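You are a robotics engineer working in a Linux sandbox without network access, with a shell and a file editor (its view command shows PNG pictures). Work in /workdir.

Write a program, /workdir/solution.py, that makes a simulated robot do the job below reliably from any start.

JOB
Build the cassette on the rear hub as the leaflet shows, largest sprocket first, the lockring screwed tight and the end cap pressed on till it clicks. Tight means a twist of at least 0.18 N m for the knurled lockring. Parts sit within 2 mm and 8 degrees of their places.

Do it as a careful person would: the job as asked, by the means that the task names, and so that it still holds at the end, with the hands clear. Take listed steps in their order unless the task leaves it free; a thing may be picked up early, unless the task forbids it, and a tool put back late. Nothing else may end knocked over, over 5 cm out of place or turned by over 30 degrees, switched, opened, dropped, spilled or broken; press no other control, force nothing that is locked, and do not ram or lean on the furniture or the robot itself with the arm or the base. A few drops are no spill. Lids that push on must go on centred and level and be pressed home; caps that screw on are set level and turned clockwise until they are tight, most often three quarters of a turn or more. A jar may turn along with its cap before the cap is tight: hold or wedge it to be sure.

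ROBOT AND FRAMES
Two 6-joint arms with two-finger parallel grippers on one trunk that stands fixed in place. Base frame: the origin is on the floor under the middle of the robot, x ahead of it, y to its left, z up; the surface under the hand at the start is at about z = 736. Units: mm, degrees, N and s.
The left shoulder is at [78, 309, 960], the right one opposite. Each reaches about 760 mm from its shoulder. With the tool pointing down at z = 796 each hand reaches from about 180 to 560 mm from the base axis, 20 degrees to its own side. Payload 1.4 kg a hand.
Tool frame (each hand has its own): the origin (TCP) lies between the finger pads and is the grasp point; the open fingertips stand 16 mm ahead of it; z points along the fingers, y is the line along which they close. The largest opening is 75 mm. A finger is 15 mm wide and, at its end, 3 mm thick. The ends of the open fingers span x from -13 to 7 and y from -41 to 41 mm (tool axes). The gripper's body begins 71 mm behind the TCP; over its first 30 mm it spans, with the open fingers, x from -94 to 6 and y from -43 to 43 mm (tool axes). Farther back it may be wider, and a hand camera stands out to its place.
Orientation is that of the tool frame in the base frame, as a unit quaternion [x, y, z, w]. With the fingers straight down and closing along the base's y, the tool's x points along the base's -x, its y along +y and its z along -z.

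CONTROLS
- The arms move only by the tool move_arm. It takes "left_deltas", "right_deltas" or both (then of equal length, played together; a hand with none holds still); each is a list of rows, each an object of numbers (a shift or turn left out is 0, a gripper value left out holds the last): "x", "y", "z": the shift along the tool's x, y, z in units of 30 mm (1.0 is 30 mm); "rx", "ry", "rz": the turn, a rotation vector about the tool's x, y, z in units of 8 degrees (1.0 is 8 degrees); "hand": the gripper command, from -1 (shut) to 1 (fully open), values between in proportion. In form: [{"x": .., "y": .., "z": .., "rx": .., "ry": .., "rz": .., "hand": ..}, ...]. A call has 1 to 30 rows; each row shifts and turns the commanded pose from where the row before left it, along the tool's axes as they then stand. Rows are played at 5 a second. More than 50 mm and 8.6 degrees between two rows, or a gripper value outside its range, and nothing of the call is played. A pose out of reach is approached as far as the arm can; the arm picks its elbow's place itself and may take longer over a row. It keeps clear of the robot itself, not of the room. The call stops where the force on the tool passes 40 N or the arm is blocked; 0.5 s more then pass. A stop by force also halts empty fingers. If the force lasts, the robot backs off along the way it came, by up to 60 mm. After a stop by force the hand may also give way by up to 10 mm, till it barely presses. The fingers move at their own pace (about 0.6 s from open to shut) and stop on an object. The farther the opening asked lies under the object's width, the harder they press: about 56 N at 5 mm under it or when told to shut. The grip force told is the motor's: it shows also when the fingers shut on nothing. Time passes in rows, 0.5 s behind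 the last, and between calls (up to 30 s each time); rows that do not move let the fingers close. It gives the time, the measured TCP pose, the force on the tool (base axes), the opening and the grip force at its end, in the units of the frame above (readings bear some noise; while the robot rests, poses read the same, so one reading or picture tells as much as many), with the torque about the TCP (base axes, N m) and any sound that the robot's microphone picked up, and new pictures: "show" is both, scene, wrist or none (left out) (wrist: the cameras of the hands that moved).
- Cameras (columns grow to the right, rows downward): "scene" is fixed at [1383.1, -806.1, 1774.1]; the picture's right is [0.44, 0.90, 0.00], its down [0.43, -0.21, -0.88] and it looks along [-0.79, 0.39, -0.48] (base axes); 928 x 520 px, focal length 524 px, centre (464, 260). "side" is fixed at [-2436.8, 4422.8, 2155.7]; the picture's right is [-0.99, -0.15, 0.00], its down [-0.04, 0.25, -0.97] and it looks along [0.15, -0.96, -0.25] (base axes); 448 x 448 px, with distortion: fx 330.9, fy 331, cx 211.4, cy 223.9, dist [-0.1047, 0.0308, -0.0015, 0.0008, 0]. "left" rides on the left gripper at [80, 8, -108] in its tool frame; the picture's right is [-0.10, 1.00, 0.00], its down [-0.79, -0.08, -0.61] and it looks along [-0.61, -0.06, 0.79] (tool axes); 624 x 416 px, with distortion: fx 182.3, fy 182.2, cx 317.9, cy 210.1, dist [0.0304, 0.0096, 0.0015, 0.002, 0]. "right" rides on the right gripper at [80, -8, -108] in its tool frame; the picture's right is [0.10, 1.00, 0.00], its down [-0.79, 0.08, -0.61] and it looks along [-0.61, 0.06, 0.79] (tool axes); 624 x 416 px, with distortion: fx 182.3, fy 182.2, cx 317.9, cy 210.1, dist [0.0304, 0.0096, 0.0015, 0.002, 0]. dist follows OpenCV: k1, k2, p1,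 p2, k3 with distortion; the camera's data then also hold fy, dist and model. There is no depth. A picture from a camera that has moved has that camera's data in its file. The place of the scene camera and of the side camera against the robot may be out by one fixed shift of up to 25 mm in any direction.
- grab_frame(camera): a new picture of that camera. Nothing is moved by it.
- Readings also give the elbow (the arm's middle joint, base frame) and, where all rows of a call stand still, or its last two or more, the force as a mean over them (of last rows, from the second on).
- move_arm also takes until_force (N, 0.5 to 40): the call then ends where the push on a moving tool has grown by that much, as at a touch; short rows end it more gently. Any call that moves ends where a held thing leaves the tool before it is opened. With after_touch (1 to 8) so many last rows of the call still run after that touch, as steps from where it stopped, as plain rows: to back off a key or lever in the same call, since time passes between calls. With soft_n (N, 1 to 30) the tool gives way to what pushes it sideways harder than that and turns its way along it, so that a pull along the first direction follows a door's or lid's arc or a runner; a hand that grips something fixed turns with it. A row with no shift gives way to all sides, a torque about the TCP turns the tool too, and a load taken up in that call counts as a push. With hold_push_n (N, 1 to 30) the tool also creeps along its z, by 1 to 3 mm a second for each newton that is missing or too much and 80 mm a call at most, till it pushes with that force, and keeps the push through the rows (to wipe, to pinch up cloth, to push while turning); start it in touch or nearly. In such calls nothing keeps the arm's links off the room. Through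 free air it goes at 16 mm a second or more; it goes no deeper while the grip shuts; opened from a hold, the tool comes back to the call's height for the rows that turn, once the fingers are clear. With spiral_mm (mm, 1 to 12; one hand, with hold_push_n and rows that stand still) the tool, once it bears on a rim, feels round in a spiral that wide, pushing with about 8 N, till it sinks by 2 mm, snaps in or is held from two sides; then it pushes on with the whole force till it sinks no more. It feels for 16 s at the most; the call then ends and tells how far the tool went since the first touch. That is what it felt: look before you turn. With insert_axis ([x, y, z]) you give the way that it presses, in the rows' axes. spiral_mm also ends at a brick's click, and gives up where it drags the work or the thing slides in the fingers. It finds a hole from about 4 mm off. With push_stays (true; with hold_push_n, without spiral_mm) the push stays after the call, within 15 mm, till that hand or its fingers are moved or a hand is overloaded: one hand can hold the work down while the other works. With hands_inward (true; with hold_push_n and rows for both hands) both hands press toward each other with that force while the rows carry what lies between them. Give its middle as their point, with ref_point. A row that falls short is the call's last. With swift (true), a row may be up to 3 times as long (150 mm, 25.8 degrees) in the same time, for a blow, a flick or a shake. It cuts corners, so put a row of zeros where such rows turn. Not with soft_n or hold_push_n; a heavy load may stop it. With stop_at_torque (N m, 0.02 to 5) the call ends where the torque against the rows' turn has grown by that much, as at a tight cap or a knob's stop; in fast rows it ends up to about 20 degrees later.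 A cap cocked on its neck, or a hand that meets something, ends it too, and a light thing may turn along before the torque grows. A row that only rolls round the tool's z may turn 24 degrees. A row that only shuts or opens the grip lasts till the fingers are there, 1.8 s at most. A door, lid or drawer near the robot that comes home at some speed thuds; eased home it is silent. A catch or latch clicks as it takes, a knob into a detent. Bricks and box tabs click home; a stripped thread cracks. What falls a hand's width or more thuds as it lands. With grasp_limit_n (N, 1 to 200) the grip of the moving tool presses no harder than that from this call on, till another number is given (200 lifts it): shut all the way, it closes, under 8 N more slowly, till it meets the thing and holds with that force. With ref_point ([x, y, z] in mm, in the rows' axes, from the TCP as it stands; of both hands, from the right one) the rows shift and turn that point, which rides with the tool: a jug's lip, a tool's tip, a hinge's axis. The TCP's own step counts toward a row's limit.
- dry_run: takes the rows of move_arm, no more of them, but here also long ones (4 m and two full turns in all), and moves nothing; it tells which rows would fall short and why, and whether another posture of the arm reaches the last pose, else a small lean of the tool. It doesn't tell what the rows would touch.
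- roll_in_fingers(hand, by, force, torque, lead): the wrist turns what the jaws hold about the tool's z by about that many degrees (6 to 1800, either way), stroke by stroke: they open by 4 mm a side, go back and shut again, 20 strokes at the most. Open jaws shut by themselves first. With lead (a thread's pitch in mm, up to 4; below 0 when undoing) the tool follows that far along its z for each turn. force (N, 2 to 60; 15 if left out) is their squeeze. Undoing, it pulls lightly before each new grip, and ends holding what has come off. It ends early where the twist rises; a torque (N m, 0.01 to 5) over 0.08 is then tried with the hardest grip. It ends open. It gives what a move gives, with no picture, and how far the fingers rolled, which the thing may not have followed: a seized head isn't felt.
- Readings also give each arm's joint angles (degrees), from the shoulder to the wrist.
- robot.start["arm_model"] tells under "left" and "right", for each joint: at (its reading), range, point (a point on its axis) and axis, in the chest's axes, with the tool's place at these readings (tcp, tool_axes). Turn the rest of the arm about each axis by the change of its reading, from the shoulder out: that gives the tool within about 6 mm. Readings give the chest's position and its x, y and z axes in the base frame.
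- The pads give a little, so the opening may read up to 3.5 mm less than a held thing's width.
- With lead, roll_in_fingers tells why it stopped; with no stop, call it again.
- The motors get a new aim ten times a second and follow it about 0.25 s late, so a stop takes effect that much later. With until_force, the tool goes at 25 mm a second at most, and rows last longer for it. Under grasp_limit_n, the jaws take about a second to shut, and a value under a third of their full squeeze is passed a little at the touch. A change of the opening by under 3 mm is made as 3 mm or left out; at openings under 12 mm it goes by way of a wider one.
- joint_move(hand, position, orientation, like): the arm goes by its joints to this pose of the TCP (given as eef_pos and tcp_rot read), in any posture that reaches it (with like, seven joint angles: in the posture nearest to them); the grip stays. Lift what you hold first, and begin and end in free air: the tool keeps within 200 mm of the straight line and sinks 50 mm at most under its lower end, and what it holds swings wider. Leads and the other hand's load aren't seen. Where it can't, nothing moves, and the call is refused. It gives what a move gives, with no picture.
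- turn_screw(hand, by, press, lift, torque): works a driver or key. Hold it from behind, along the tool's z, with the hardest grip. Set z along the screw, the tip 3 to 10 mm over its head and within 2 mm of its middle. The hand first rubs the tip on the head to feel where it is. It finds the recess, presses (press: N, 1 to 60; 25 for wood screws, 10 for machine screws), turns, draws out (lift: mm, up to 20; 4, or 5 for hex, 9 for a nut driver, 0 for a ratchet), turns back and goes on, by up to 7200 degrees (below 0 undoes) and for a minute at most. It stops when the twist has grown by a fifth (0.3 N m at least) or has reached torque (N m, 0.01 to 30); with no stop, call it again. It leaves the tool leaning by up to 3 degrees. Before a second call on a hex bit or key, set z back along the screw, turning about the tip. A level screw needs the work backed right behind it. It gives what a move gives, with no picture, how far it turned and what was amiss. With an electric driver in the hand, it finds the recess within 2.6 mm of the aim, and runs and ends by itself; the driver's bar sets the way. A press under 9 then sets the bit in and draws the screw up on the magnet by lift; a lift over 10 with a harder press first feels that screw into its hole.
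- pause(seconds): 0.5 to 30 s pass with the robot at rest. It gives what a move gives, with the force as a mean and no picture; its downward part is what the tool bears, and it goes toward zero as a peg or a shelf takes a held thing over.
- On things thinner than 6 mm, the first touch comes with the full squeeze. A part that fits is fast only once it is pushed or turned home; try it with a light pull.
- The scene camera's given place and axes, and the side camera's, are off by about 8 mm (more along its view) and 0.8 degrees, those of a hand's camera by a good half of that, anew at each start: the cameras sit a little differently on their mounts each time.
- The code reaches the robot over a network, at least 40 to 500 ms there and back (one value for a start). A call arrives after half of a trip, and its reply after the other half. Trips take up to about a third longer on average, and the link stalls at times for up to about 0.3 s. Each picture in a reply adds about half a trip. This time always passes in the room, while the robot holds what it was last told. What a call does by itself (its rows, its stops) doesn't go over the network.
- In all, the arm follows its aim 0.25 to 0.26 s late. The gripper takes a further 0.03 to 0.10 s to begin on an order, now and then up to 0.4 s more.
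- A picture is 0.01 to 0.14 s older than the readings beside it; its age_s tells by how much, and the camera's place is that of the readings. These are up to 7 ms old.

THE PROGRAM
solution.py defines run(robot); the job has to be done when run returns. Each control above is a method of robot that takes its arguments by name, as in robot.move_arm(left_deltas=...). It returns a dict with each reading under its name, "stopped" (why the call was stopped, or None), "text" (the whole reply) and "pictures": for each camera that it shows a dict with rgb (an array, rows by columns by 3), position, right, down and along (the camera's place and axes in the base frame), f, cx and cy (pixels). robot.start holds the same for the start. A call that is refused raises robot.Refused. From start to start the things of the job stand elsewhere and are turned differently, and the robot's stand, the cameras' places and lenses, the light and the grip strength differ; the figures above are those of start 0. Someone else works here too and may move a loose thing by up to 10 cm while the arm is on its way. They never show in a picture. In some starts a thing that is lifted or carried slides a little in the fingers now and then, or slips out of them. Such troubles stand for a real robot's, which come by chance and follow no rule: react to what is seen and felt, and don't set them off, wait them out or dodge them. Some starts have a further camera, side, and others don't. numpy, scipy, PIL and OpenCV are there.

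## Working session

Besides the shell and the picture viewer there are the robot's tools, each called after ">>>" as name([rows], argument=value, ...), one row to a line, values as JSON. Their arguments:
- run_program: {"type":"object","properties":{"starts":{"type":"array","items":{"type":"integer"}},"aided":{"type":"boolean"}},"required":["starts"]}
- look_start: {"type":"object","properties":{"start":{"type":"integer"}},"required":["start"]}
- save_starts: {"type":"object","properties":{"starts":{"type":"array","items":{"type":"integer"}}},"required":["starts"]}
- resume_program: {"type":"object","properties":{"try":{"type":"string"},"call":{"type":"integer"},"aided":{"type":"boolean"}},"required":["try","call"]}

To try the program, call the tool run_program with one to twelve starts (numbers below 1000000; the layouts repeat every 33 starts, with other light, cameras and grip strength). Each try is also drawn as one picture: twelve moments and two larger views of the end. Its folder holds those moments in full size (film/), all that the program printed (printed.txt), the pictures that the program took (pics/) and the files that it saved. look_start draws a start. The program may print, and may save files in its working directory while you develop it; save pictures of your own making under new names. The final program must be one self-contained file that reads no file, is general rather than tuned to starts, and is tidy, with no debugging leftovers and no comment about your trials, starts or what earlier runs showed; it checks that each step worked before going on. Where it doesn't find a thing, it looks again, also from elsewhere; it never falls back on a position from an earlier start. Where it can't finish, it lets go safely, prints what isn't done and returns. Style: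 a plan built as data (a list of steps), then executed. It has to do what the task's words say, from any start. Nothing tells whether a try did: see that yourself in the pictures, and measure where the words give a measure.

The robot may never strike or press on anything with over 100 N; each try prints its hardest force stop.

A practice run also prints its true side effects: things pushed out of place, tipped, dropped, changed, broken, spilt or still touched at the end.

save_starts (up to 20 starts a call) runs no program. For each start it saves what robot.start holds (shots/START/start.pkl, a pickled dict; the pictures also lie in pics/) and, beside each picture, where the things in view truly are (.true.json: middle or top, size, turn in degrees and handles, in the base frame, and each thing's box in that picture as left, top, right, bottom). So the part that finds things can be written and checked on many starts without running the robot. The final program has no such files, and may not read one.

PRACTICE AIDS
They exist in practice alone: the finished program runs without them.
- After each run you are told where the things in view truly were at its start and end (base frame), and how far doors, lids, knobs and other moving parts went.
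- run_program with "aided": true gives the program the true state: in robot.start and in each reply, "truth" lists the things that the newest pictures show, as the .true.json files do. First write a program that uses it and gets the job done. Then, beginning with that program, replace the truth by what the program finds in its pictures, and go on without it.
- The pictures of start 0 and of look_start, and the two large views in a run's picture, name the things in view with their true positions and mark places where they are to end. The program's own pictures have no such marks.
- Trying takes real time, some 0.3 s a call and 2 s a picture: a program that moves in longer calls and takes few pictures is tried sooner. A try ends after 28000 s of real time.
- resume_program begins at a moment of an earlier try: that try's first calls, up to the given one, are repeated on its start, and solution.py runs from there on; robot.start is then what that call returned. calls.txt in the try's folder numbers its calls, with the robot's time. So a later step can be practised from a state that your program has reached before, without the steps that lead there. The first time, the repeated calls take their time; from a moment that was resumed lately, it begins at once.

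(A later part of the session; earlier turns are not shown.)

```bash
cd /workdir && cat src/p5.py
```

```text
# ------------------------------------------------------------------- the job

TRIES = 5
TILTS = range(15, 56, 5)
OVER = 186.0        # height at which parts are brought over the axle
CARRY = 40.0        # height at which parts are carried over the board
GOOD_PART = 0.5
STROKE = 45.0       # the lockring is turned from this many degrees one side to as many the other
TIGHT = 0.35        # N m beyond the drag of the joints; much more would turn the stand along


class Grasp:
    """A hand's hold on a part, with the fingertips reaching by depth under the pinched line.

    The grip is the part's pose in the tool frame; yaw is how it is to be turned on the hub.
    """

    def __init__(self, arm, part, pinch, tilt, depth, yaw):
        self.arm, self.part, self.width, self.depth, self.yaw = arm, part, pinch.width, depth, yaw
        inset = depth / (1.2 * np.sin(np.radians(tilt)) + np.cos(np.radians(tilt)))
        pad = Pose(FINGERTIP - inset * np.array([1.2, 0, 1]))
        self.grip = self.planned = pad @ Pose(pinch.middle, pointing(pinch.heading, tilt)).inverse()

    def at_hub(self, height, turned=0.0):
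        """The hand's pose that holds the part level on the hub's axis."""
        return Pose(height * UP, turn((self.yaw + turned) * UP)) @ self.grip.inverse()

    def arc(self, height, end):
        """Poses that turn the part about the hub's axis from where it is."""
        turned = self.turned
        return [self.at_hub(height, a) for a in np.linspace(turned, end, int(abs(end - turned) / 6) + 2)[1:]]

    @property
    def turned(self):
        return wrap((self.arm.hand @ self.grip).yaw - self.yaw)

    @property
    def height(self):
        return (self.arm.hand @ self.grip).p[2]

    @property
    def holds(self):
        return -3.7 < self.arm.gap - self.width < 1


def note(*a):
    pass


class Job:
    def __init__(self, robot):
        self.robot, self.reply, self.heard = robot, robot.start, []
        self.arms = [Arm(self, side) for side in SIGN]
        self.parts, self.board, self.built = make_parts(), make_board(), [make_hub()]
        self.scene = self.board + self.built + list(self.parts.values())
        self.top, self.carried = SHOULDER, None

    def other(self, arm):
        return self.arms[arm is self.arms[0]]

    # ---- seeing

    def survey(self, arm):
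        """Find the board, from several places if need be.  The first survey calibrates the camera."""
        posts = np.array([post.pose.p + POST_TOP * UP for post in self.board[1:]])
        picture = arm.picture()
        axes = Rotation.from_matrix(np.array([picture[name] for name in ("right", "down", "along")]).T)
        nominal = arm.reading.inverse() @ Pose(picture["position"], axes.as_matrix())
        shots = [] if arm.mount else [(picture, arm.gap)]
        arm.belief, arm.slack, arm.covariance = np.zeros(10), np.zeros(6), None
        for x, y, heading, tilt in ((330, 240, -15, 8), (400, 200, -25, 12), (290, 300, 0, 15), (380, 330, -40, 15)):
            arm.move(Pose((x, y * arm.sign, 1000), pointing(heading * arm.sign, tilt)))
            picture = arm.picture()
            if shots:
                shots.append((picture, arm.gap))
                arm.mount, support = fit_mount(shots, nominal)
                note("mount", arm.side, support, arm.mount - nominal)
            view = View(picture, arm.reading @ arm.mount)
            view.cover(arm.reading, arm.gap)
            best = Fit(None, 0.0)
            for view.camera in find_board(view, posts, 765):
                for doubt in (spread(6, 1.5), spread(2, 0.5)):
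                    view.camera, support = fit_camera(view, self.scene, view.camera.p * [0, 0.7, 0], doubt, self.built)
                if support > best.support:
                    best = Fit(view.camera, support)
            note("survey", arm.side, view, best.support)
            if best.support > 0.56:
                arm.learn(best.pose @ arm.mount.inverse())
                arm.move(self.rest(arm))
                return
        raise Failed("the board was not found")

    def look(self, arm, unsure=()):
        """Take a picture, and find from it where the hand truly is."""
        other = self.other(arm)
        for limit in (4, np.inf):
            hand = arm.hand
            view = View(arm.picture(), hand @ arm.mount)
            view.cover(hand, arm.gap)
            if (view.camera.inverse()(other.hand(GRIPPER_BODY))[:, 2] > 0).any():
                view.cover(other.hand, other.gap)
            for widen in (1.3, 3, 6):
                view.camera = hand @ arm.mount
                view.camera, support = fit_camera(view, self.scene, hand.p, widen * arm.doubt(), unsure)
                if support > GOOD_SCENE:
                    break
            seen = view.camera @ arm.mount.inverse()
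            note("look", arm.side, view, support, seen - hand)
            if support > GOOD_SCENE and np.linalg.norm(seen.p - hand.p) < limit:
                arm.learn(seen)
                return view
            self.reply = self.robot.pause(seconds=0.5)
        raise Failed("the board is not where it was")

    def find_in_hand(self, grasp, widen=1.0):
        """Look where a held part is; it may have slid or swung between the pads."""
        arm, part = grasp.arm, grasp.part
        if not grasp.holds:
            raise Failed(f"the {part.name} slipped out of the fingers")
        part.pose = arm.hand @ grasp.grip
        views = [self.look(eye, [part]) for eye in (arm, self.other(arm))]
        expected, (x, y, z) = arm.hand @ grasp.grip, arm.hand.R.T
        flat, still = part.height < 5, np.zeros(3)
        doubt = widen * spread(0.3, (0.15 * flat, 0.15 * flat, 0.4 * bool(part.teeth)))
        sliding = np.c_[2 * doubt, np.r_[2 * x, still], np.r_[2 * z, still], np.r_[still, 6 * flat * y]]
        firm, slid = (fit_things(views, [part], expected, d, self.scene) for d in (doubt, sliding))
        surprise = 0.025 + 0.01 * np.linalg.norm(slid.pose.p - expected.p)
        part.pose, support = slid if slid.support > firm.support + surprise else firm
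        note("held", part, views, firm.support, slid.support, (part.pose - Pose(R=turn(part.pose.yaw * UP)))[:5],
             wrap(part.pose.yaw - 30, 60) * bool(part.teeth), "slip", arm.hand.inverse() @ part.pose - grasp.grip)
        grasp.grip = arm.hand.inverse() @ part.pose

    def height_on_hub(self, part, expected):
        """Look how high a part sits on the hub."""
        part.pose = Pose(expected * UP, turn(part.pose.yaw * UP))
        views = [self.look(arm, [part]) for arm in self.arms]
        found = fit_things(views, [part], part.pose, spread((0.3, 0.3, 2), (0.3, 0.3, bool(part.teeth))), self.scene)
        note("seated", part, views, found.support, found.pose - part.pose)
        if found.support < 0.4:
            raise Failed(f"the {part.name} is not to be seen on the hub")
        return found.pose.p[2]

    def find_hub(self):
        """The stand is loose on the board: look where it is, and keep the frame's origin on it."""
        views = [self.look(arm, self.built) for arm in self.arms]
        found = fit_things(views, self.built, Pose(), spread((4, 4, 0), (0, 0, 5)), self.scene)
        note("hub", views, found.support, found.pose)
        if np.linalg.norm(found.pose - Pose()) > 2:
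            for thing in self.scene:
                if thing not in self.built:
                    thing.pose = found.pose.inverse() @ thing.pose
            for arm in self.arms:
                arm.reframe(found.pose)

    # ---- planning

    def rest(self, arm):
        place = np.array([-110, 215 * arm.sign, 200])
        return Pose(place, pointing(0.6 * arm.heading_to(place), 25))

    def room(self, hand, gap):
        """How far the gripper stays from the hub and its stand."""
        centres, radii = gripper_balls(hand, gap)
        hub = np.maximum(np.hypot(*centres[:, :2].T) - 36, centres[:, 2] - AXLE_TOP)
        stand = np.linalg.norm(np.maximum(abs(centres) - STAND[2], 0), axis=1)
        return (np.minimum(hub, stand) - radii).min()

    def plan_grasp(self, part, depth):
        """The most upright grasp that reaches both the part and the hub."""
        options = []
        for arm, tilt, pinch in itertools.product(self.arms, TILTS, part.pinches()):
            to_part, to_hub = arm.heading_to(part.pose.p), arm.heading_to(np.zeros(3))
            off = wrap(pinch.heading + part.pose.yaw - to_part)
            if abs(off) < 50 and arm.sign * part.pose.p[1] > -60:
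                for yaw in np.arange(RIB_YAW, 360, RIB_PITCH) if part.teeth else [to_hub - pinch.heading]:
                    cost = tilt + (off / 9) ** 2 + (wrap(pinch.heading + yaw - to_hub) / 5) ** 2
                    options.append((cost, arm, pinch, tilt, yaw))
        for _, arm, pinch, tilt, yaw in sorted(options, key=lambda option: option[0]):
            grasp = Grasp(arm, part, pinch, tilt, depth, yaw)
            pick = part.pose @ grasp.grip.inverse()
            if (self.room(pick, pinch.width + 10) > 10 and arm.margin(grasp.at_hub(FREEHUB_TOP)) > 25
                    and min(map(arm.margin, (pick, pick.raised(45), grasp.at_hub(OVER)))) > 12):
                note("grasp", part.name, arm.side, "tilt", tilt)
                return grasp
        raise Failed(f"no way to take the {part.name}")

    def plan_turning(self, part):
        """The most upright grasp with which a whole stroke can be turned at the hub."""
        for tilt, arm in itertools.product(TILTS, self.arms):
            grasp = Grasp(arm, part, part.pinches()[0], tilt, 3.5, arm.heading_to(np.zeros(3)) + 9)
            if min(arm.margin(grasp.at_hub(self.top + 14, turned)) for turned in (-STROKE - 18, STROKE)) > 12:
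                note("grasp", part.name, arm.side, "tilt", tilt)
                return grasp
        raise Failed(f"no way to turn the {part.name}")

    def route(self, grasp, start, goal):
        """Hand poses that carry a part from one pose to another: low, and round the other parts."""
        if start.p[2] > goal.p[2]:
            return self.route(grasp, goal, start)[::-1]
        grid = itertools.product((-120, -95, -55, -5, 40, 90), grasp.arm.sign * np.arange(-25, 250, 45), [CARRY])
        ways = np.array([[start.p, via, stage, (*stage[:2], goal.p[2]), goal.p]
                         for via, stage in itertools.product(grid, repeat=2)])
        legs = np.diff(ways, axis=1)
        points = ways[:, :-1] + np.linspace(0.05, 0.95, 10)[:, None, None, None] * legs
        risk = np.ones(points.shape[:-1])
        below = [(self.built[0], 62, 2)] + [(post, 19, 0.5) for post in self.board[1:]]
        below += [(part, part.radius, 3) for part in self.parts.values() if part not in self.built + [grasp.part]]
        for thing, radius, weight in below:
            apart = np.linalg.norm((points - thing.pose.p)[..., :2], axis=-1) - radius - grasp.part.radius
            risk += weight * np.clip(0.5 - apart / 16, 0, 1)
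        risk *= points[..., 2] * np.linalg.norm(legs, axis=-1)
        turns = [turn(share * (goal - start)[3:]) @ start.R for share in (0, 0.5, 1, 1, 1)]
        for way in ways[np.argsort(risk.sum((0, 2)))]:
            hands = [Pose(p, R) @ grasp.grip.inverse() for p, R in zip(way, turns)]
            passed = (pose for a, b in zip(hands, hands[1:]) for pose in between(a, b, 40, 20))
            if all(self.room(pose, grasp.width) > 8 and grasp.arm.margin(pose) > 8 for pose in passed):
                note("route", way[1:3, :2])
                return hands
        raise Failed(f"no way to carry the {grasp.part.name}")

    def watch(self, eye, hands, gap):
        """Bring a hand's camera to where it sees the hub's top from the side of the working hand."""
        target, best = FREEHUB_TOP * UP, (np.inf, None)
        balls = [gripper_balls(hand, gap) for hand in hands]
        centres, radii = (np.concatenate(column) for column in zip(*balls))
        first = bearing(-hands[0].R[:, 0])
        options = itertools.product(range(20, 91, 10), (160, 180, 210, 240), (30, 42), (10, 20, 30, 40))
        for azimuth, distance, aside, tilt in options:
            cost = distance / abs(np.sin(np.radians(azimuth * eye.sign + first))) + tilt / 2 - aside / 2
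            if cost >= best[0]:
                continue
            axes = pointing((aside - azimuth) * eye.sign, tilt)
            camera = target - polar(0.89 * distance, -azimuth * eye.sign, -0.45 * distance)
            pose = Pose(camera - axes @ eye.mount.p, axes)
            own, own_radii = gripper_balls(pose, 20)
            apart = np.linalg.norm(own[:, None] - centres, axis=2) - own_radii[:, None] - radii
            if apart.min() > 22 and self.room(pose, 20) > 25 and eye.margin(pose) > 12:
                best = (cost, pose, azimuth, distance, aside, tilt)
        note("watch", best[0], best[2:])
        eye.move(best[1] or self.rest(eye), gap=20)

    # ---- handling

    def pick_up(self, grasp):
        arm, part, gap, depth = grasp.arm, grasp.part, grasp.width + 10, grasp.depth
        arm.move(self.rest(arm), (part.pose @ grasp.grip.inverse()).raised(45), gap=gap)
        view = self.look(arm)
        found = fit_things([view], [part], part.pose, spread((1, 1, 0), (0, 0, 2 * bool(part.teeth))), self.scene)
        note("onpost", part, [view], found.support, found.pose - part.pose)
        if found.support < GOOD_PART:
            raise Failed(f"the {part.name} is not where it was")
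        part.pose = found.pose
        pick = part.pose @ grasp.grip.inverse()
        arm.move(pick.raised(depth + 6), step=15)
        self.look(arm)
        arm.settle(pick.raised(depth + 6), (0.7, 0.7, 1.5), 3)
        for _ in range(4):
            arm.move(pick, step=4)
            arm.settle(pick, 0.9)
            arm.open(0)
            self.look(arm)
            off = arm.hand.p - pick.p
            note("closed", arm.gap, grasp.width, arm.read("grip_force"), arm.hand - pick)
            if grasp.holds and np.linalg.norm(off) < 1 + depth / 4:
                grasp.grip = arm.hand.inverse() @ part.pose
                grasp.grip.p[1] = grasp.planned.p[1]
                self.carried = grasp
                arm.move(pick.raised(10))
                return
            arm.open(gap)
        raise Failed(f"the {part.name} could not be gripped")

    def fetch(self, part, depth):
        """Bring a part over the axle, with the fingertips that deep under the line of the grip."""
        grasp = self.plan_grasp(part, depth)
        over = Pose(OVER * UP, turn(grasp.yaw * UP))
        route = self.route(grasp, part.pose.raised(CARRY - part.pose.p[2]), over)
        self.watch(self.other(grasp.arm), route[::-1] + [route[-1].raised(-70)], grasp.width + 10)
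        self.pick_up(grasp)
        grasp.arm.move(*route, step=30)
        self.find_in_hand(grasp, widen=2.5)
        return grasp

    def start_on_shaft(self, grasp, mouth, low):
        """Try to get a held part onto the shaft that it meets at the height mouth."""
        arm, part = grasp.arm, grasp.part
        arm.move(grasp.at_hub(mouth + 4), step=15)
        for _ in range(4):
            arm.settle(grasp.at_hub(mouth + 3), (0.5, 0.5, 2))
            self.find_in_hand(grasp)
            if np.hypot(*part.pose.p[:2]) < 0.8 and abs(grasp.turned) < 1:
                break
        middle = grasp.at_hub(low - 0.5)
        circle = [middle + np.r_[polar(1.2, a), 0, 0, 2 * np.sin(np.radians(1.5 * a))] for a in range(0, 720, 60)]
        for path in ([], circle, circle):
            arm.push(*path, middle, step=1.5)
            self.find_in_hand(grasp)
            if grasp.height < max(mouth - 2, low + 0.6) and np.hypot(*part.pose.p[:2]) < 1.2:
                return True
        return False

    def thread(self, grasp, mouth, release):
        """Put a held part on the shaft, and bring it down to the height release."""
        yaw, low = grasp.yaw, max(release, mouth - 4)
        for offset in (0, 0, 3, -3, 6, -6):
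            grasp.yaw = yaw + offset
            if self.start_on_shaft(grasp, mouth, low):
                if release < low:
                    grasp.arm.push(grasp.at_hub(release), step=4, until_force=15)
                return
        grasp.yaw = yaw
        raise Failed(f"the {grasp.part.name} does not go on")

    def let_go(self, grasp, rise):
        grasp.arm.open(grasp.width + 10)
        self.carried = None
        grasp.arm.move(grasp.arm.hand.raised(rise))

    def regrip(self, grasp):
        """Swing back and take the lockring anew, with the fingertips clear of the teeth under it."""
        arm, part = grasp.arm, grasp.part
        arm.move(*grasp.arc(self.top + 9, STROKE))
        part.pose.p[2] = self.height_on_hub(part, part.pose.p[2])
        low, high = self.top + 2.6, part.pose.p[2] + part.height - 1.8
        goal = grasp.at_hub(0, STROKE)
        goal = goal.raised((low + high) / 2 - goal(FINGERTIP)[2])
        for _ in range(5):
            arm.move(goal, step=2)
            arm.settle(goal, (1.5, 1.5, (high - low) / 3))
            arm.open(0)
            note("regrip", low, arm.hand(FINGERTIP)[2], high)
            if grasp.holds and low < arm.hand(FINGERTIP)[2] < high:
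                return
            self.let_go(grasp, 4)
        raise Failed("the lockring could not be gripped")

    def twist(self, grasp, drag):
        """Turn the lockring by one stroke; tell whether it got tight.  Free strokes add to drag."""
        arm, height = grasp.arm, grasp.height
        path = grasp.arc(height - 1.5, -STROKE) + [grasp.at_hub(height + 1, -STROKE)]
        if not arm.push(*path, stop_at_torque=0.25):
            drag.append(arm.read("moment")[2])
            return False
        twists = []
        for turned in grasp.turned - np.arange(3, 19, 3):
            arm.push(grasp.at_hub(height + 1, turned))
            twists.append(arm.read("moment")[2] - np.median(drag))
            if sum(twist > TIGHT for twist in twists) == 2:
                break
        note("twists", twists, np.median(drag))
        return sorted(twists)[-2] > 0.7 * TIGHT

    # ---- the steps of the plan

    def stack(self, part):
        depth = np.clip(FREEHUB_TOP - self.top + part.height / 2 - 2.5, 3.5, 7)
        grasp = self.fetch(part, depth)
        self.thread(grasp, FREEHUB_TOP, self.top + max(0, depth - part.height / 2 - 3 * bool(part.teeth)))
        self.let_go(grasp, OVER - grasp.height)
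        if self.height_on_hub(part, self.top) > self.top + 1.5:
            raise Failed(f"the {part.name} did not go all the way down")
        self.built.append(part)
        self.top += part.height
        grasp.arm.move(self.rest(grasp.arm))

    def screw_on(self, part):
        grasp = self.fetch(part, 3.5)
        self.thread(grasp, AXLE_TOP + 5, self.top + 4)
        self.let_go(grasp, OVER - grasp.height)
        part.pose = Pose((self.top + 4) * UP)
        self.built.append(part)
        grasp, drag = self.plan_turning(part), [0.1]
        for arm in self.arms:
            arm.move(self.rest(arm))
        grasp.arm.move(grasp.at_hub(AXLE_TOP + 12), gap=grasp.width + 10)
        self.look(grasp.arm)
        grasp.arm.move(grasp.at_hub(self.top + 14), step=10)
        for _ in range(25):
            self.regrip(grasp)
            tight = self.twist(grasp, drag)
            grasp.arm.open(grasp.width + 10)
            if tight:
                break
        grasp.arm.move(grasp.arm.hand.raised(35), self.rest(grasp.arm))
        self.find_hub()
        if self.height_on_hub(part, self.top) > self.top + 1.7 or not tight:
            raise Failed("the lockring is not tight on the sprockets")

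    def press_on(self, part):
        grasp = self.fetch(part, 6)
        arm, lean, self.heard = grasp.arm, np.zeros(6), []
        self.thread(grasp, AXLE_TOP, CAP_SEAT + 2)
        for depth in range(3, 60, 4):
            goal = grasp.at_hub(CAP_SEAT - depth)
            stopped = arm.push(goal + lean, step=2)
            lean[3:] += 0.4 * (goal - arm.hand)[3:]
            clicked = any("snap" in sound or "click" in sound for sound in self.heard)
            if clicked or stopped or arm.read("ft_force")[2] > 34:
                break
        arm.push(grasp.at_hub(CAP_SEAT), step=6)
        self.let_go(grasp, 30)
        if self.height_on_hub(part, CAP_SEAT) > CAP_SEAT + 2 or not clicked:
            raise Failed("the end cap did not click home")
        self.built.append(part)
        arm.move(self.rest(arm))


def run(robot):
    job = Job(robot)
    for arm in job.arms:
        job.survey(arm)
    job.find_hub()
    for step in PLAN:
        getattr(job, step.action)(job.parts[step.part])
```

```bash
cd /workdir && cat dev/build.py dev/tail.py dev/ed.py dev/dv.py dev/sv.py dev/st.py dev/tplan.py; ls runs | tail -30
```

```text
import sys,glob
src=''.join(open(f).read() for f in sorted(glob.glob('/workdir/src/p[0-9].py')))
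a=sys.argv[1:]
if a[:1]!=['final']:
    first,last=(int(a[0]),int(a[1])) if a else (0,16)
    state=glob.glob(f'/workdir/runs/{a[2]}/state{first}.pkl')[0] if len(a)>2 else None
    src+=open('/workdir/dev/tail.py').read()+f'FIRST,LAST,STATE={first},{last},{state!r}\n'
    for f in a[3:]: src+=open(f).read()
open('/workdir/solution.py','w').write(src); compile(src,'s','exec')


# ======================= development tail
import pickle as _pk, os as _os, time as _time, traceback as _tb
cv2.setNumThreads(1)
np.set_printoptions(precision=2, suppress=True, linewidth=250)
class _Dev:
    log = None; n = 0; calls = 0; truth = None; job = None
def _fmt(x):
    if isinstance(x, View): return '#%d' % x.id
    if isinstance(x, Part): return x.name
    if isinstance(x, Pose): return str(x - Pose())
    if isinstance(x, (float, np.floating)): return '%.2f' % x
    if isinstance(x, (list, tuple)): return '(' + ','.join(_fmt(y) for y in x) + ')'
    if isinstance(x, np.ndarray): return '[' + ' '.join('%.1f' % y for y in x.ravel()) + ']'
    return str(x)
def _w(s):
    with open('log.txt', 'a') as f: f.write(s + '\n')
def note(*a):
    extra = ''
    if a[0] in ('seated', 'press', 'hub') and _Dev.truth and _Dev.job.top > 141:
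        extra = ' ' + ' '.join('%s%s/%d/%d' % (t['name'][:4], [int(x) for x in t['centre']], t['yaw'], t['tilt']) for t in _Dev.truth if t['centre'][2] > 850 and t['name'][:4] in ('elev', 'knur', 'axle')).replace(', ', ',')
    _w(' '.join(_fmt(x) for x in a) + extra)
    views = [x for x in a if isinstance(x, View)] + [y for x in a if isinstance(x, list) for y in x if isinstance(y, View)]
    job = _Dev.job
    if views and job:
        part = next((x.name for x in a if isinstance(x, Part)), None)
        rec = dict(tag=a[0], text=' '.join(_fmt(x) for x in a), part=part, views=[(v.id, v.camera.p, v.camera.R, np.packbits(v.covered)) for v in views],
                   poses={n: (p.pose.p, p.pose.R) for n, p in job.parts.items()}, truth=_Dev.truth, board=(job.board[0].pose.p, job.board[0].pose.R),
                   hands={r.side: (r.hand.p, r.hand.R, r.gap) for r in job.arms})
        with open('notes.pkl', 'ab') as f: _pk.dump(rec, f)
_vinit = View.__init__
def _vi(self, picture, camera):
    _vinit(self, picture, camera); self.id = picture.get('id', -1)
View.__init__ = _vi
_jinit = Job.__init__
def _ji(self, robot):
    _jinit(self, robot); _Dev.job = self
Job.__init__ = _ji
class _Robot:
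    def __init__(s, r): s.r = r; s.start = r.start; s.Refused = r.Refused
    def __getattr__(s, name):
        def call(**k):
            o = getattr(s.r, name)(**k); _Dev.calls += 1
            for c, p in (o.get('pictures') or {}).items():
                p['id'] = _Dev.n; _os.makedirs('raw', exist_ok=True)
                _pk.dump({**p, 'rgb': cv2.imencode('.png', p['rgb'])[1], 'cam': c}, open('raw/%d.pkl' % _Dev.n, 'wb')); _Dev.n += 1
                _Dev.truth = o.get('truth')
            if name != 'grab_frame':
                h = 'left' if 'left_deltas' in k or k.get('hand') == 'left' else 'right'; rows = k.get(h + '_deltas', [])
                extra = [l for l in o['text'].split('\n') if not l.startswith(('left_', 'right_', 'time', 'chest', 'left joints', 'right joints')) and l.strip()]
                _w('   c%d t%.0f %s %dr %s p%s F%s M%s g%.1f/%.0f %s %s' % (_Dev.calls, o['time'], h[0], len(rows), {a: b for a, b in k.items() if 'deltas' not in a} or '',
                   _fmt(np.array(o[h + '_eef_pos'])), _fmt(np.array(o[h + '_ft_force'])), o[h + '_moment'], o[h + '_finger_gap'], o[h + '_grip_force'], o['stopped'] or '', ' '.join(extra)[:300]))
            return o
        return call
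def _save(job, k):
    _pk.dump(dict(calls=_Dev.calls, top=job.top, board=(job.board[0].pose.p, job.board[0].pose.R), poses={n: (p.pose.p, p.pose.R) for n, p in job.parts.items()},
                  arms=[(a.belief, a.slack, a.covariance, a.mount.p, a.mount.R) for a in job.arms]), open('state%d.pkl' % k, 'wb'))
    _w('== step %d %s after call %d cpu %.0f' % (k, PLAN0[k].part if k < 16 else '', _Dev.calls, _time.process_time()))
def _load(job, path):
    d = _pk.load(open(path, 'rb')); job.top = d['top']; _Dev.calls = d['calls']
    for n, v in d['poses'].items(): job.parts[n].pose = Pose(*v)
    job.built += [job.parts[s.part] for s in PLAN0[:FIRST]]
    for t in job.board: t.pose = Pose(*d.get('board', ())) @ t.pose
    if 'board' not in d:
        job.top = SHOULDER
        for p in job.built[1:]: p.pose.p[2] = job.top; job.top += p.height
    for a, v in zip(job.arms, d['arms']): a.belief, a.slack, a.covariance = v[:3]; a.mount = Pose(*v[3:])
PLAN0 = list(PLAN)
def _wrapstep(name):
    f = getattr(Job, name)
    def g(self, part):
        k = [s.part for s in PLAN0].index(part.name)
        if not _os.path.exists('state%d.pkl' % k): _save(self, k)
        try: return f(self, part)
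        except Exception as e:
            _w('!! %r' % e + ('' if isinstance(e, Failed) else _tb.format_exc())); raise
    setattr(Job, name, g)
for _n in ('stack', 'screw_on', 'press_on'): _wrapstep(_n)
_run = run
def run(robot):
    PLAN[:] = PLAN0[FIRST:LAST]
    if STATE:
        _sv = Job.survey
        def sv(self, arm):
            if arm is self.arms[1]: _load(self, STATE); Job.survey = _sv
        Job.survey = sv
    try: _run(_Robot(robot))
    except Exception as e:
        _w('!!! %r' % e + ('' if isinstance(e, Failed) else _tb.format_exc()))
        _save(_Dev.job, 99); _snap(_Dev.job)
def _snap(job):
    try:
        for a in job.arms:
            if a.hand.p[2] < 215 and (a.read('grip_force') < 5 or a.gap < 5): a.move(a.hand.raised(215 - a.hand.p[2]))
        for a in job.arms:
            if a.read('grip_force') > 5 and a.gap > 5: continue
            a.move(job.rest(a)); job.look(a)
            for y in (110, 260):
                a.move(Pose((-10, y * a.sign, 190 if y < 150 else 120), pointing(0, 10))); job.look(a)
            a.move(job.rest(a))
    except Exception as e: _w('snap %r' % e)
def sub(f,*pairs):
    f='/workdir/src/'+f+'.py' if '/' not in f else f; s=open(f).read()
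    for a,b in zip(pairs[::2],pairs[1::2]):
        if isinstance(a,tuple):
            i=s.index(a[0]); j=s.index(a[1],i+1) if a[1] else len(s); s=s[:i]+b+s[j:]
        else:
            assert s.count(a)==1,(s.count(a),a); s=s.replace(a,b)
    open(f,'w').write(s)
import sys,pickle,time,json,glob,os
for f in sorted(glob.glob('/workdir/src/p[0-9].py')): exec(compile(open(f).read(),f,'exec'))
np.set_printoptions(precision=2,suppress=True,linewidth=200)
def draw(view,sets,sc=3,crop=(0,0,624,416),g=.7,text='',mask=False):
    rgb=view.rgb.copy()
    if mask: rgb[view.covered>0,1]//=2
    rgb=np.pad(rgb[::-1,::-1,::-1],((200,200),(200,200),(0,0)))
    im=rgb[crop[1]+200:crop[3]+200,crop[0]+200:crop[2]+200]
    im=cv2.resize(im,None,fx=sc,fy=sc,interpolation=cv2.INTER_CUBIC); im=(255*(im/255.)**g).astype(np.uint8)
    for P,col in sets:
        for u in ((np.array([623,415])-view.project(P[:,:3])-crop[:2]+.5)*sc-.5):
            if np.abs(u).max()<5000: cv2.circle(im,(int(u[0]*8),int(u[1]*8)),6,col,-1,cv2.LINE_AA,3)
    cv2.putText(im,text,(3,14),0,.5,(0,255,255))
    return im
def around(view,p,w,h):
    u=np.clip(np.array([623,415])-view.project(np.array(p,float)),0,[623,415]).astype(int); return (u[0]-w//2,u[1]-h//2,u[0]+w//2,u[1]+h//2)
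def mont(ims,cols,out='/workdir/v/a.png'):
    ims=list(ims)
    while len(ims)%cols: ims.append(ims[0]*0)
    cv2.imwrite(out,np.vstack([np.hstack(ims[i:i+cols]) for i in range(0,len(ims),cols)]))
def trueboard(s):
    import kin
    o,R,y=kin.board(s); return Pose(o,R)
def picpose(p): return Pose(p['position'],Rotation.from_matrix(np.array([p['right'],p['down'],p['along']]).T).as_matrix())
def readpose(r,h): return Pose(r[h+'_eef_pos'],Rotation.from_quat(r[h+'_tcp_rot']).as_matrix())
def rundir(r): return sorted(glob.glob(f'/workdir/runs/{r}' if 'start' in r else '/workdir/runs/%03d_start%s'%(int(r.split(':')[0]),(r+':*').split(':')[1])))[0]
def notes(d):
    f=open(d+'/notes.pkl','rb');out=[]
    try:
        while 1: out.append(pickle.load(f))
    except EOFError: return out
def rawpic(d,i):
    p=pickle.load(open(f'{d}/raw/{i}.pkl','rb'));p['rgb']=cv2.imdecode(p['rgb'],1);return p
_P=make_parts();_F=None
def restore(d,n,parts=_P,fx=_F):
    for k,v in n['poses'].items(): parts[k].pose=Pose(*v)
    vs=[];fx=make_board()
    for t in fx: t.pose=Pose(*n.get('board',()))@t.pose
    fx=[make_hub()]+fx
    for i,p,R,cov in n['views']:
        v=View(rawpic(d,i),Pose(p,R));v.covered=np.unpackbits(cov).reshape(416,624);v.id=i;vs.append(v)
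    return vs,parts.get(n['part']),fx+list(parts.values())
from dv import *
# sv.py run cols scale w h overlay(0 none,1 part,2 all) ids...
d=rundir(sys.argv[1]);cols,sc,w,h,ov=int(sys.argv[2]),float(sys.argv[3]),int(sys.argv[4]),int(sys.argv[5]),int(sys.argv[6]);N=notes(d);ims=[]
for a in sys.argv[7:]:
    if ':' in a: d=rundir(a);N=notes(d);continue
    i=int(a);ns=[n for n in N if i in[v[0] for v in n['views']]]
    if not ns: ims.append(draw(View(rawpic(d,i),Pose()),[],sc,(312-w//2,208-h//2,312+w//2,208+h//2),text=a));continue
    n=ns[-1];vs,part,scene=restore(d,n);v=[v for v in vs if v.id==i][0];sets=[]
    if ov>1: sets.append((v.visible_edges([t for t in scene if t is not part],scene),(0,255,255)))
    if ov and part: sets.append((v.visible_edges([part],scene),(0,255,0)))
    ims.append(draw(v,sets,sc,(0,0,624,416) if w>600 else around(v,part.pose.p if part else [0,0,140],w,h),text=f"{i} {n['tag']} {n['part']}"))
mont(ims,cols)
import sys,re,glob,numpy as np
for d in sorted(sum((glob.glob('/workdir/runs/%03d_*'%int(a)) for a in sys.argv[1:]),[])):
    L=open(d+'/log.txt').read().split('\n');steps=[];big=[];t=0
    for l in L:
        m=re.match(r'   c\d+ t(\d+)',l)
        if m: t=int(m[1])
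        if l.startswith('==') and 'step 99' not in l: steps.append([t,0,0,0])
        if l.startswith('held'):
            steps[-1][1]+=1;s=np.array(re.search(r'slip \[(.*?)\]',l)[1].split(),float)
            if np.linalg.norm(s[:3])>2 or np.linalg.norm(s[3:])>2.5: big.append(l[5:130])
        if ' 13r ' in l and 'torque' not in l and prev.startswith('held'): steps[-1][2]+=1
        if l.startswith('closed'): steps[-1][3]+=1
        prev=l
    def mn(tag,k):
        v=[float(re.search(r'#\d+\)? (\d\.\d\d)',l)[1]) for l in L if l.startswith(tag)];return min(v) if v else None
    se=[float(re.search(r'\[(.*?)\]',l)[1].split()[2]) for l in L if l.startswith('seated s') or l.startswith('seated t')] or [0]
    print(d[14:],'t',t,'n',len(steps),'min',mn('look',3),mn('onpost',0),mn('seated',0),mn('hub',0),'dz',min(se),max(se),' '.join('%d'%s[1]+'w'*s[2]+'c'*(s[3]-1) for s in steps),'regrips',sum(l.startswith('regrip') for l in L))
    for l in big[:3]: print('     ',l)
    for l in [l for l in L if l.startswith(('!! ','twists','snap','note:')) or (l.startswith('   c') and not re.search(r'g[0-9.]*/\d+ *$',l) and 'torque grew' not in l)][:6]: print('    >',re.sub(r' M\[.*?\]','',l.strip())[:150])
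from dv import *
class R: pass
log=[];T=[]
import dv; dv.note=lambda *a: log.append(a)
Arm.move=lambda self,*p,**k: None
for s in range(33):
    r=R();r.start=pickle.load(open(f'/workdir/shots/{s}/start.pkl','rb'));job=Job(r);b=trueboard(s)
    for a in job.arms: a.belief[:4]=*b.p,b.yaw;a.mount=readpose(r.start,a.side).inverse()@picpose(r.start["pictures"][a.side])
    out=[]
    for st in PLAN:
        part=job.parts[st.part];log.clear()
        try:
            g=job.plan_grasp(part,5);over=g.at_hub(AXLE_TOP+24)
            t0=time.time();ro=job.route(g,part.pose.raised(CARRY-part.pose.p[2]),over@g.grip);T.append(time.time()-t0);job.watch(job.other(g.arm),ro[::-1]+[over.raised(-70)],g.width+10);job.built.append(part)
            if s==0: print(part.name,part.pose.p[:2],log[1][1].ravel())
            out.append('%d/%s'%(log[0][4],log[-1][2][1]//10 if log[-1][2] else 'X'))
            if st.part=='lockring':
                g=job.plan_turning(part);out[-1]+=g.arm.side[0]+str(log[-1][4]);sw=[g.at_hub(147,a) for a in(0,-58,-22,22,45)];job.watch(job.other(g.arm),sw,49)
                out[-1]+='(m%d %s)'%(min(g.arm.margin(p.raised(5)) for p in sw+[g.at_hub(147,-63)]),log[-1][2][:2])
        except Failed as e: out.append('FAIL')
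    t=[int(o.split('/')[0]) for o in out if o!='FAIL']
    print(s,max(t),'%.1fs'%max(T[-16:]),sum('X' in o for o in out),'FAIL' in out,out[14],end=' | ')
006_start5
007_start4
008_start31
009_start0
009_start4
010_start0
011_start1
011_start12
011_start2
011_start3
012_start1
013_start1
014_start1
015_start1
016_start1
016_start12
016_start3
017_start46
018_start18
018_start23
018_start25
018_start26
018_start39
018_start42
018_start46
018_start48
018_start57
018_start61
018_start63
018_start7
```

```bash
cd /workdir && awk '/== step 12/,0' runs/018_start23/log.txt | cut -c1-220 | head -120
```

```text
== step 12 thin spacer 6 after call 421 cpu 21
grasp thin spacer 6 right tilt 20
route [-95.0 -155.0 -95.0 -65.0]
watch 240.63 (40,240,42,40)
   c422 t483 l 6r  p[364.7 203.1 982.3] F[1.4 0.2 1.3] M[0.02, 0.05, -0.07] g20.4/0  
   c423 t485 r 10r  p[318.0 -124.6 827.0] F[0.0 -0.1 1.9] M[0.02, 0.03, -0.01] g50.7/0  
look right #149 0.67 [1.8 0.0 -0.4 0.2 -0.3 -0.3]
onpost thin spacer 6 (#149) 0.65 [0.1 0.0 0.0 0.0 0.0 0.0]
   c425 t488 r 5r  p[316.9 -124.1 792.0] F[-0.5 -0.9 1.1] M[-0.02, 0.05, -0.03] g50.7/0  
look right #150 0.66 [0.1 -0.3 0.3 -0.1 -0.1 0.1]
   c427 t489 r 1r  p[316.3 -123.3 791.2] F[-2.4 -1.1 1.1] M[0.02, -0.03, -0.04] g50.7/0  
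   c428 t490 r 1r  p[316.4 -123.3 791.2] F[-1.7 -1.9 0.6] M[-0.06, 0.0, -0.05] g50.7/0  
   c429 t491 r 1r  p[316.5 -124.5 790.7] F[0.4 0.2 -0.1] M[-0.01, 0.03, -0.04] g50.7/0  
   c430 t492 r 3r  p[316.1 -124.4 780.4] F[1.0 0.4 1.5] M[-0.03, 0.04, -0.05] g50.7/0  
   c431 t493 r 1r  p[315.2 -124.1 780.7] F[0.6 0.0 -0.9] M[0.01, 0.0, -0.03] g50.7/0  
   c432 t494 r 1r  p[315.0 -123.8 780.7] F[-0.4 0.0 0.4] M[0.02, -0.05, 0.03] g40.0/54  
look right #151 0.64 [0.2 -0.1 -0.8 -0.0 -0.2 -0.0]
closed 40.00 41.00 54.30 [-0.2 0.1 -1.4 0.0 -0.1 0.4]
   c434 t496 r 3r  p[315.4 -123.5 790.9] F[0.7 0.5 -3.4] M[0.04, -0.02, 0.02] g40.0/54  
   c435 t500 r 18r  p[403.0 76.4 958.6] F[-4.6 -4.6 -2.5] M[0.0, 0.0, -0.02] g40.0/54  
look right #152 0.58 [-2.5 2.6 -0.7 -0.5 0.4 0.2]
look left #153 0.69 [-1.1 0.7 1.5 -0.3 0.0 -0.1]
held thin spacer 6 (#152,#153) 0.74 0.74 [-2.5 3.8 187.5 0.2 0.0] -0.00 slip [-0.5 0.2 0.6 -0.1 -0.1 0.0]
   c438 t503 r 5r  p[404.8 72.1 916.7] F[0.1 0.8 -0.6] M[-0.01, 0.02, -0.05] g40.0/54  
   c439 t504 r 1r  p[405.9 73.2 917.6] F[-1.6 -2.3 -0.8] M[-0.03, 0.03, -0.01] g40.0/54  
look right #154 0.58 [0.3 -0.3 -0.5 -0.0 0.2 0.0]
look left #155 0.68 [0.1 0.1 0.0 -0.0 0.0 -0.0]
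held thin spacer 6 (#154,#155) 0.68 0.68 [0.0 -0.5 145.7 -0.2 0.0] -0.00 slip [0.0 -0.1 0.2 0.1 0.0 -0.0]
   c442 t506 r 4r  p[406.1 73.8 913.6] F[2.0 2.1 1.6] M[-0.04, -0.01, -0.03] g40.0/54  
look right #156 0.59 [0.2 -0.4 0.2 0.1 -0.1 -0.1]
look left #157 0.68 [0.1 -0.0 -0.0 -0.0 0.0 -0.0]
held thin spacer 6 (#156,#157) 0.63 0.63 [0.9 -0.4 141.7 -0.1 -0.0] -0.00 slip [-0.2 -0.4 0.3 0.0 -0.1 -0.0]
   c445 t510 r 13r  p[406.7 74.0 914.1] F[2.8 3.1 0.7] M[-0.03, 0.06, -0.03] g40.0/54  
look right #158 0.59 [-0.2 0.0 -0.7 -0.1 0.1 0.1]
look left #159 0.69 [-0.1 0.0 -0.0 -0.0 -0.0 -0.0]
held thin spacer 6 (#158,#159) 0.59 0.62 [1.3 0.1 141.5 0.3 0.1] -0.00 slip [-0.1 0.1 -0.0 -0.1 0.1 0.0]
   c448 t515 r 14r  p[406.7 74.5 913.6] F[4.0 5.3 3.6] M[-0.05, 0.04, -0.02] g40.0/54  
look right #160 0.60 [0.2 -0.0 0.3 -0.0 -0.1 -0.0]
look left #161 0.69 [-0.0 0.0 0.0 0.0 -0.0 0.0]
held thin spacer 6 (#160,#161) 0.59 0.63 [1.3 0.6 141.6 -1.9 2.0] -0.00 slip [0.1 0.2 -0.3 0.2 3.1 -0.1]
   c451 t517 r 3r  p[405.2 73.1 917.1] F[-1.6 -1.4 -1.4] M[0.02, -0.02, 0.02] g40.0/54  
look right #162 0.60 [-0.0 -0.3 -0.0 -0.0 0.1 -0.0]
look left #163 0.69 [0.1 -0.1 -0.0 0.0 -0.0 0.0]
held thin spacer 6 (#162,#163) 0.67 0.68 [-0.1 -0.9 145.2 -0.3 0.2] -0.00 slip [0.2 0.0 -0.2 -0.0 -0.1 0.0]
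   c454 t518 r 1r  p[405.3 73.0 917.3] F[0.4 0.3 -1.0] M[-0.01, 0.01, 0.02] g40.0/54  
   c455 t519 r 1r  p[406.0 74.5 919.0] F[-2.9 -1.9 -1.9] M[0.02, 0.0, 0.02] g40.0/54  
   c456 t520 r 1r  p[405.6 73.8 917.5] F[3.1 3.1 0.0] M[0.01, -0.02, -0.01] g40.0/54  
look right #164 0.60 [0.1 -0.1 0.0 0.0 0.1 0.1]
look left #165 0.68 [0.0 0.0 -0.0 -0.0 -0.0 -0.0]
held thin spacer 6 (#164,#165) 0.65 0.66 [0.5 -0.2 145.4 -0.0 -0.1] -0.00 slip [0.0 0.1 0.2 0.0 -0.2 -0.0]
   c459 t523 r 4r  p[405.2 74.0 913.6] F[4.7 4.2 2.6] M[-0.09, -0.02, -0.01] g40.0/54  
look right #166 0.57 [0.5 0.0 0.0 0.0 -0.1 -0.1]
look left #167 0.69 [-0.0 -0.0 0.0 -0.0 0.0 -0.0]
held thin spacer 6 (#166,#167) 0.62 0.63 [0.7 -0.0 141.8 -0.1 -0.1] -0.00 slip [-0.2 -0.1 -0.1 0.1 0.0 -0.1]
   c462 t527 r 13r  p[405.8 75.2 914.6] F[-4.3 -4.6 -0.7] M[0.04, -0.01, -0.05] g40.0/54  
look right #168 0.59 [0.2 -0.5 0.4 0.0 -0.1 -0.2]
look left #169 0.69 [-0.0 0.0 -0.0 -0.0 -0.0 0.0]
held thin spacer 6 (#168,#169) 0.66 0.66 [1.3 0.6 143.2 0.2 -0.3] -0.00 slip [0.3 0.1 -0.1 -0.0 0.2 0.0]
   c465 t531 r 13r  p[405.3 74.8 913.3] F[0.8 0.5 1.1] M[0.01, 0.0, -0.03] g40.0/54  
look right #170 0.59 [0.0 0.2 0.1 -0.1 0.1 0.1]
look left #171 0.69 [0.1 -0.0 -0.0 0.0 0.0 -0.0]
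held thin spacer 6 (#170,#171) 0.63 0.65 [1.3 0.5 142.3 -0.0 -0.1] -0.00 slip [-0.5 -0.3 -0.1 0.1 0.3 -0.0]
   c468 t533 r 3r  p[404.2 73.8 916.4] F[3.9 3.9 0.8] M[-0.04, -0.02, -0.03] g40.0/54  
look right #172 0.59 [-1.0 1.1 -0.9 -0.1 -0.0 0.1]
look left #173 0.68 [-0.0 -0.0 0.0 -0.0 -0.0 -0.0]
held thin spacer 6 (#172,#173) 0.63 0.66 [-1.1 0.9 144.5 -0.0 0.2] -0.00 slip [0.1 0.1 0.0 0.1 0.3 -0.0]
   c471 t534 r 1r  p[405.1 73.2 917.8] F[3.2 4.1 0.5] M[-0.01, 0.03, -0.04] g40.0/54  
look right #174 0.59 [-0.4 -0.2 -0.0 0.1 0.1 -0.1]
look left #175 0.68 [0.0 0.0 -0.0 -0.0 0.0 0.0]
held thin spacer 6 (#174,#175) 0.62 0.64 [-0.6 -0.0 145.7 -0.1 -0.0] -0.00 slip [0.2 -0.1 0.1 0.1 0.2 -0.0]
   c474 t537 r 4r  p[406.7 73.3 915.4] F[0.0 1.0 1.6] M[0.0, 0.01, -0.02] g40.0/54  
look right #176 0.60 [0.5 -0.3 1.0 -0.0 -0.0 0.1]
look left #177 0.68 [-0.0 0.0 0.0 0.0 -0.0 -0.0]
held thin spacer 6 (#176,#177) 0.64 0.65 [1.3 -0.3 144.3 -0.0 -0.3] -0.00 slip [0.2 0.3 -0.1 0.1 0.1 -0.0]
   c477 t541 r 13r  p[406.3 74.6 914.0] F[0.5 -0.2 0.5] M[0.0, 0.0, -0.05] g40.0/54  
look right #178 0.60 [0.8 -1.2 -0.3 0.1 -0.0 -0.3]
look left #179 0.69 [-0.0 -0.0 -0.0 -0.0 -0.0 -0.0]
held thin spacer 6 (#178,#179) 0.58 0.61 [1.8 -0.0 142.4 0.2 -0.4] -0.00 slip [0.1 -0.0 0.1 0.0 0.2 -0.0]
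   c480 t545 r 13r  p[405.2 75.1 914.1] F[-3.7 -4.3 -0.6] M[0.01, -0.03, 0.02] g40.0/54  
look right #180 0.60 [0.5 0.3 0.4 -0.0 0.0 0.0]
look left #181 0.68 [0.0 -0.1 0.0 0.0 0.0 0.0]
held thin spacer 6 (#180,#181) 0.63 0.64 [1.4 0.6 143.2 -0.0 -0.3] -0.00 slip [-0.1 -0.2 -0.3 0.0 0.1 -0.0]
   c483 t547 r 3r  p[403.3 74.2 918.4] F[-3.8 -4.8 -1.1] M[0.08, -0.02, 0.08] g40.0/54  
   c484 t548 r 1r  p[403.1 73.8 918.2] F[1.7 2.9 0.1] M[-0.03, 0.02, 0.03] g40.0/54  
   c485 t549 r 1r  p[403.9 74.5 919.3] F[-3.5 -2.6 -1.0] M[0.01, 0.0, 0.02] g40.0/54  
   c486 t550 r 1r  p[403.7 74.8 917.7] F[2.2 2.3 0.4] M[-0.03, 0.01, 0.05] g40.0/54  
look right #182 0.59 [-0.1 -0.9 -0.7 0.1 0.2 0.1]
look left #183 0.68 [0.0 0.0 -0.0 -0.0 0.0 0.0]
held thin spacer 6 (#182,#183) 0.67 0.67 [-0.4 -0.5 145.6 0.0 0.2] -0.00 slip [0.2 0.2 0.6 -0.0 0.2 0.0]
   c489 t552 r 4r  p[404.4 75.1 913.9] F[-0.5 0.1 2.1] M[0.0, 0.01, 0.03] g40.0/54  
look right #184 0.58 [-0.0 0.5 0.8 0.0 -0.1 -0.0]
look left #185 0.68 [0.0 0.0 -0.0 0.0 0.0 -0.0]
held thin spacer 6 (#184,#185) 0.65 0.67 [0.5 0.1 143.0 -0.1 0.4] -0.00 slip [-0.3 -0.2 -0.3 -0.0 0.3 0.0]
   c492 t557 r 14r  p[406.2 75.5 913.1] F[-5.3 -5.5 -0.1] M[0.0, -0.05, -0.06] g40.0/54  
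look right #186 0.59 [-0.6 0.8 -0.0 -0.1 -0.1 0.1]
look left #187 0.68 [0.0 0.0 -0.0 -0.0 -0.0 -0.0]
held thin spacer 6 (#186,#187) 0.61 0.63 [1.5 1.3 142.0 -0.3 0.0] -0.00 slip [0.3 0.4 0.1 0.0 0.2 -0.0]
   c495 t561 r 14r  p[406.7 75.0 913.4] F[3.0 2.2 5.0] M[-0.1, 0.04, -0.01] g40.0/53  
look right #188 0.58 [-0.0 -0.2 -0.4 0.1 0.0 -0.0]
look left #189 0.69 [-0.1 -0.0 -0.0 0.0 -0.0 0.0]
held thin spacer 6 (#188,#189) 0.61 0.62 [1.9 0.8 141.8 -0.3 0.1] -0.00 slip [0.0 0.1 0.1 0.1 0.2 -0.0]
   c498 t563 r 2r  p[405.6 73.3 918.2] F[-3.3 -3.7 -1.4] M[0.01, -0.01, -0.04] g40.0/54  
   c499 t564 r 1r  p[405.3 73.3 917.8] F[2.1 2.6 0.4] M[-0.07, 0.04, -0.03] g40.0/54  
look right #190 0.58 [-1.0 0.4 -1.5 -0.3 0.0 0.1]
look left #191 0.68 [0.1 0.1 0.0 -0.0 0.0 -0.0]
held thin spacer 6 (#190,#191) 0.61 0.64 [-0.3 -0.3 144.9 -1.7 1.2] -0.00 slip [-0.2 -0.6 -0.1 0.0 1.7 -0.0]
   c502 t566 r 4r  p[407.0 72.9 913.8] F[3.1 4.0 3.3] M[-0.04, 0.0, -0.01] g40.0/54  
look right #192 0.60 [-0.2 0.9 1.2 0.2 -0.1 0.1]
look left #193 0.69 [-0.1 -0.0 -0.0 -0.0 -0.0 0.0]
held thin spacer 6 (#192,#193) 0.66 0.67 [1.3 0.3 142.3 -0.1 -0.3] -0.00 slip [0.1 0.1 -0.2 -0.0 0.2 0.0]
   c505 t571 r 14r  p[406.7 73.9 913.7] F[-1.8 -0.8 0.6] M[0.02, 0.04, -0.04] g40.0/54  
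look right #194 0.59 [1.4 -1.4 0.4 0.1 0.1 -0.2]
look left #195 0.68 [0.0 -0.0 0.0 0.0 0.0 0.0]
held thin spacer 6 (#194,#195) 0.62 0.64 [2.2 0.2 142.4 0.3 0.1] -0.00 slip [0.1 0.3 0.1 -0.0 0.2 0.0]
   c508 t575 r 13r  p[405.3 74.7 913.9] F[0.9 0.1 1.1] M[0.01, 0.03, -0.01] g40.0/54  
look right #196 0.60 [0.6 -0.5 -0.3 -0.2 -0.0 -0.1]
look left #197 0.68 [0.0 0.0 0.0 -0.0 0.0 -0.0]
held thin spacer 6 (#196,#197) 0.62 0.63 [1.7 0.6 142.4 -0.4 0.1] -0.00 slip [-0.2 -0.2 0.1 -0.0 0.4 0.0]
   c511 t577 r 2r  p[403.9 74.9 917.1] F[-1.3 -1.7 -2.0] M[0.0, 0.01, 0.05] g40.0/54  
   c512 t578 r 1r  p[403.8 75.0 917.2] F[0.3 -1.1 -1.7] M[0.01, -0.01, 0.04] g40.0/54  
```

```bash
cd /workdir/dev && export OMP_NUM_THREADS=1 && python sv.py 18:23 4 6 70 60 2 154 155 156 157 188 189 194 195 && grep -n "^hub\|^mount\|^seated\|^survey" ../runs/018_start23/log.txt | cut -c1-200
```

```text
2:mount left 0.79 [1.3 -0.6 2.0 -0.1 0.3 0.1]
3:survey left #1 0.75
6:mount right 0.79 [-4.1 1.4 0.7 -0.3 0.2 -0.0]
7:survey right #3 0.61
15:hub (#5,#7) 0.67 [ 0.91 -0.58  0.    0.    0.   -0.53]
74:seated thick spacer (#21,#22) 0.66 [0.6 -0.2 -0.9 0.4 0.3 -0.0]
113:seated sprocket 17 (#32,#33) 0.71 [0.3 0.2 0.0 0.4 -0.3 -0.8]
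159:seated thin spacer 1 (#44,#45) 0.60 [0.2 -0.3 -0.7 0.1 0.3 0.0]
200:seated sprocket 16 (#55,#56) 0.68 [-0.2 0.2 -0.0 0.0 0.2 0.5]
242:seated thin spacer 2 (#66,#67) 0.61 [0.0 0.1 -0.6 0.1 0.1 0.0]
281:seated sprocket 15 (#77,#78) 0.70 [-0.0 0.1 0.1 0.0 0.2 0.2]
330:seated thin spacer 3 (#90,#91) 0.61 [0.3 -0.2 -0.8 0.2 0.3 0.0]
371:seated sprocket 14 (#101,#102) 0.69 [0.2 0.1 0.2 -0.1 -0.1 0.0]
415:seated thin spacer 4 (#112,#113) 0.59 [0.2 -0.2 -1.0 0.3 0.4 0.0]
457:seated sprocket 13 (#125,#126) 0.66 [0.0 -0.1 -0.0 0.2 0.1 -0.2]
498:seated thin spacer 5 (#136,#137) 0.63 [0.4 -0.4 -1.0 0.4 0.6 -0.0]
545:seated sprocket 12 (#147,#148) 0.65 [-0.1 -0.2 0.1 -0.3 0.2 0.2]
```

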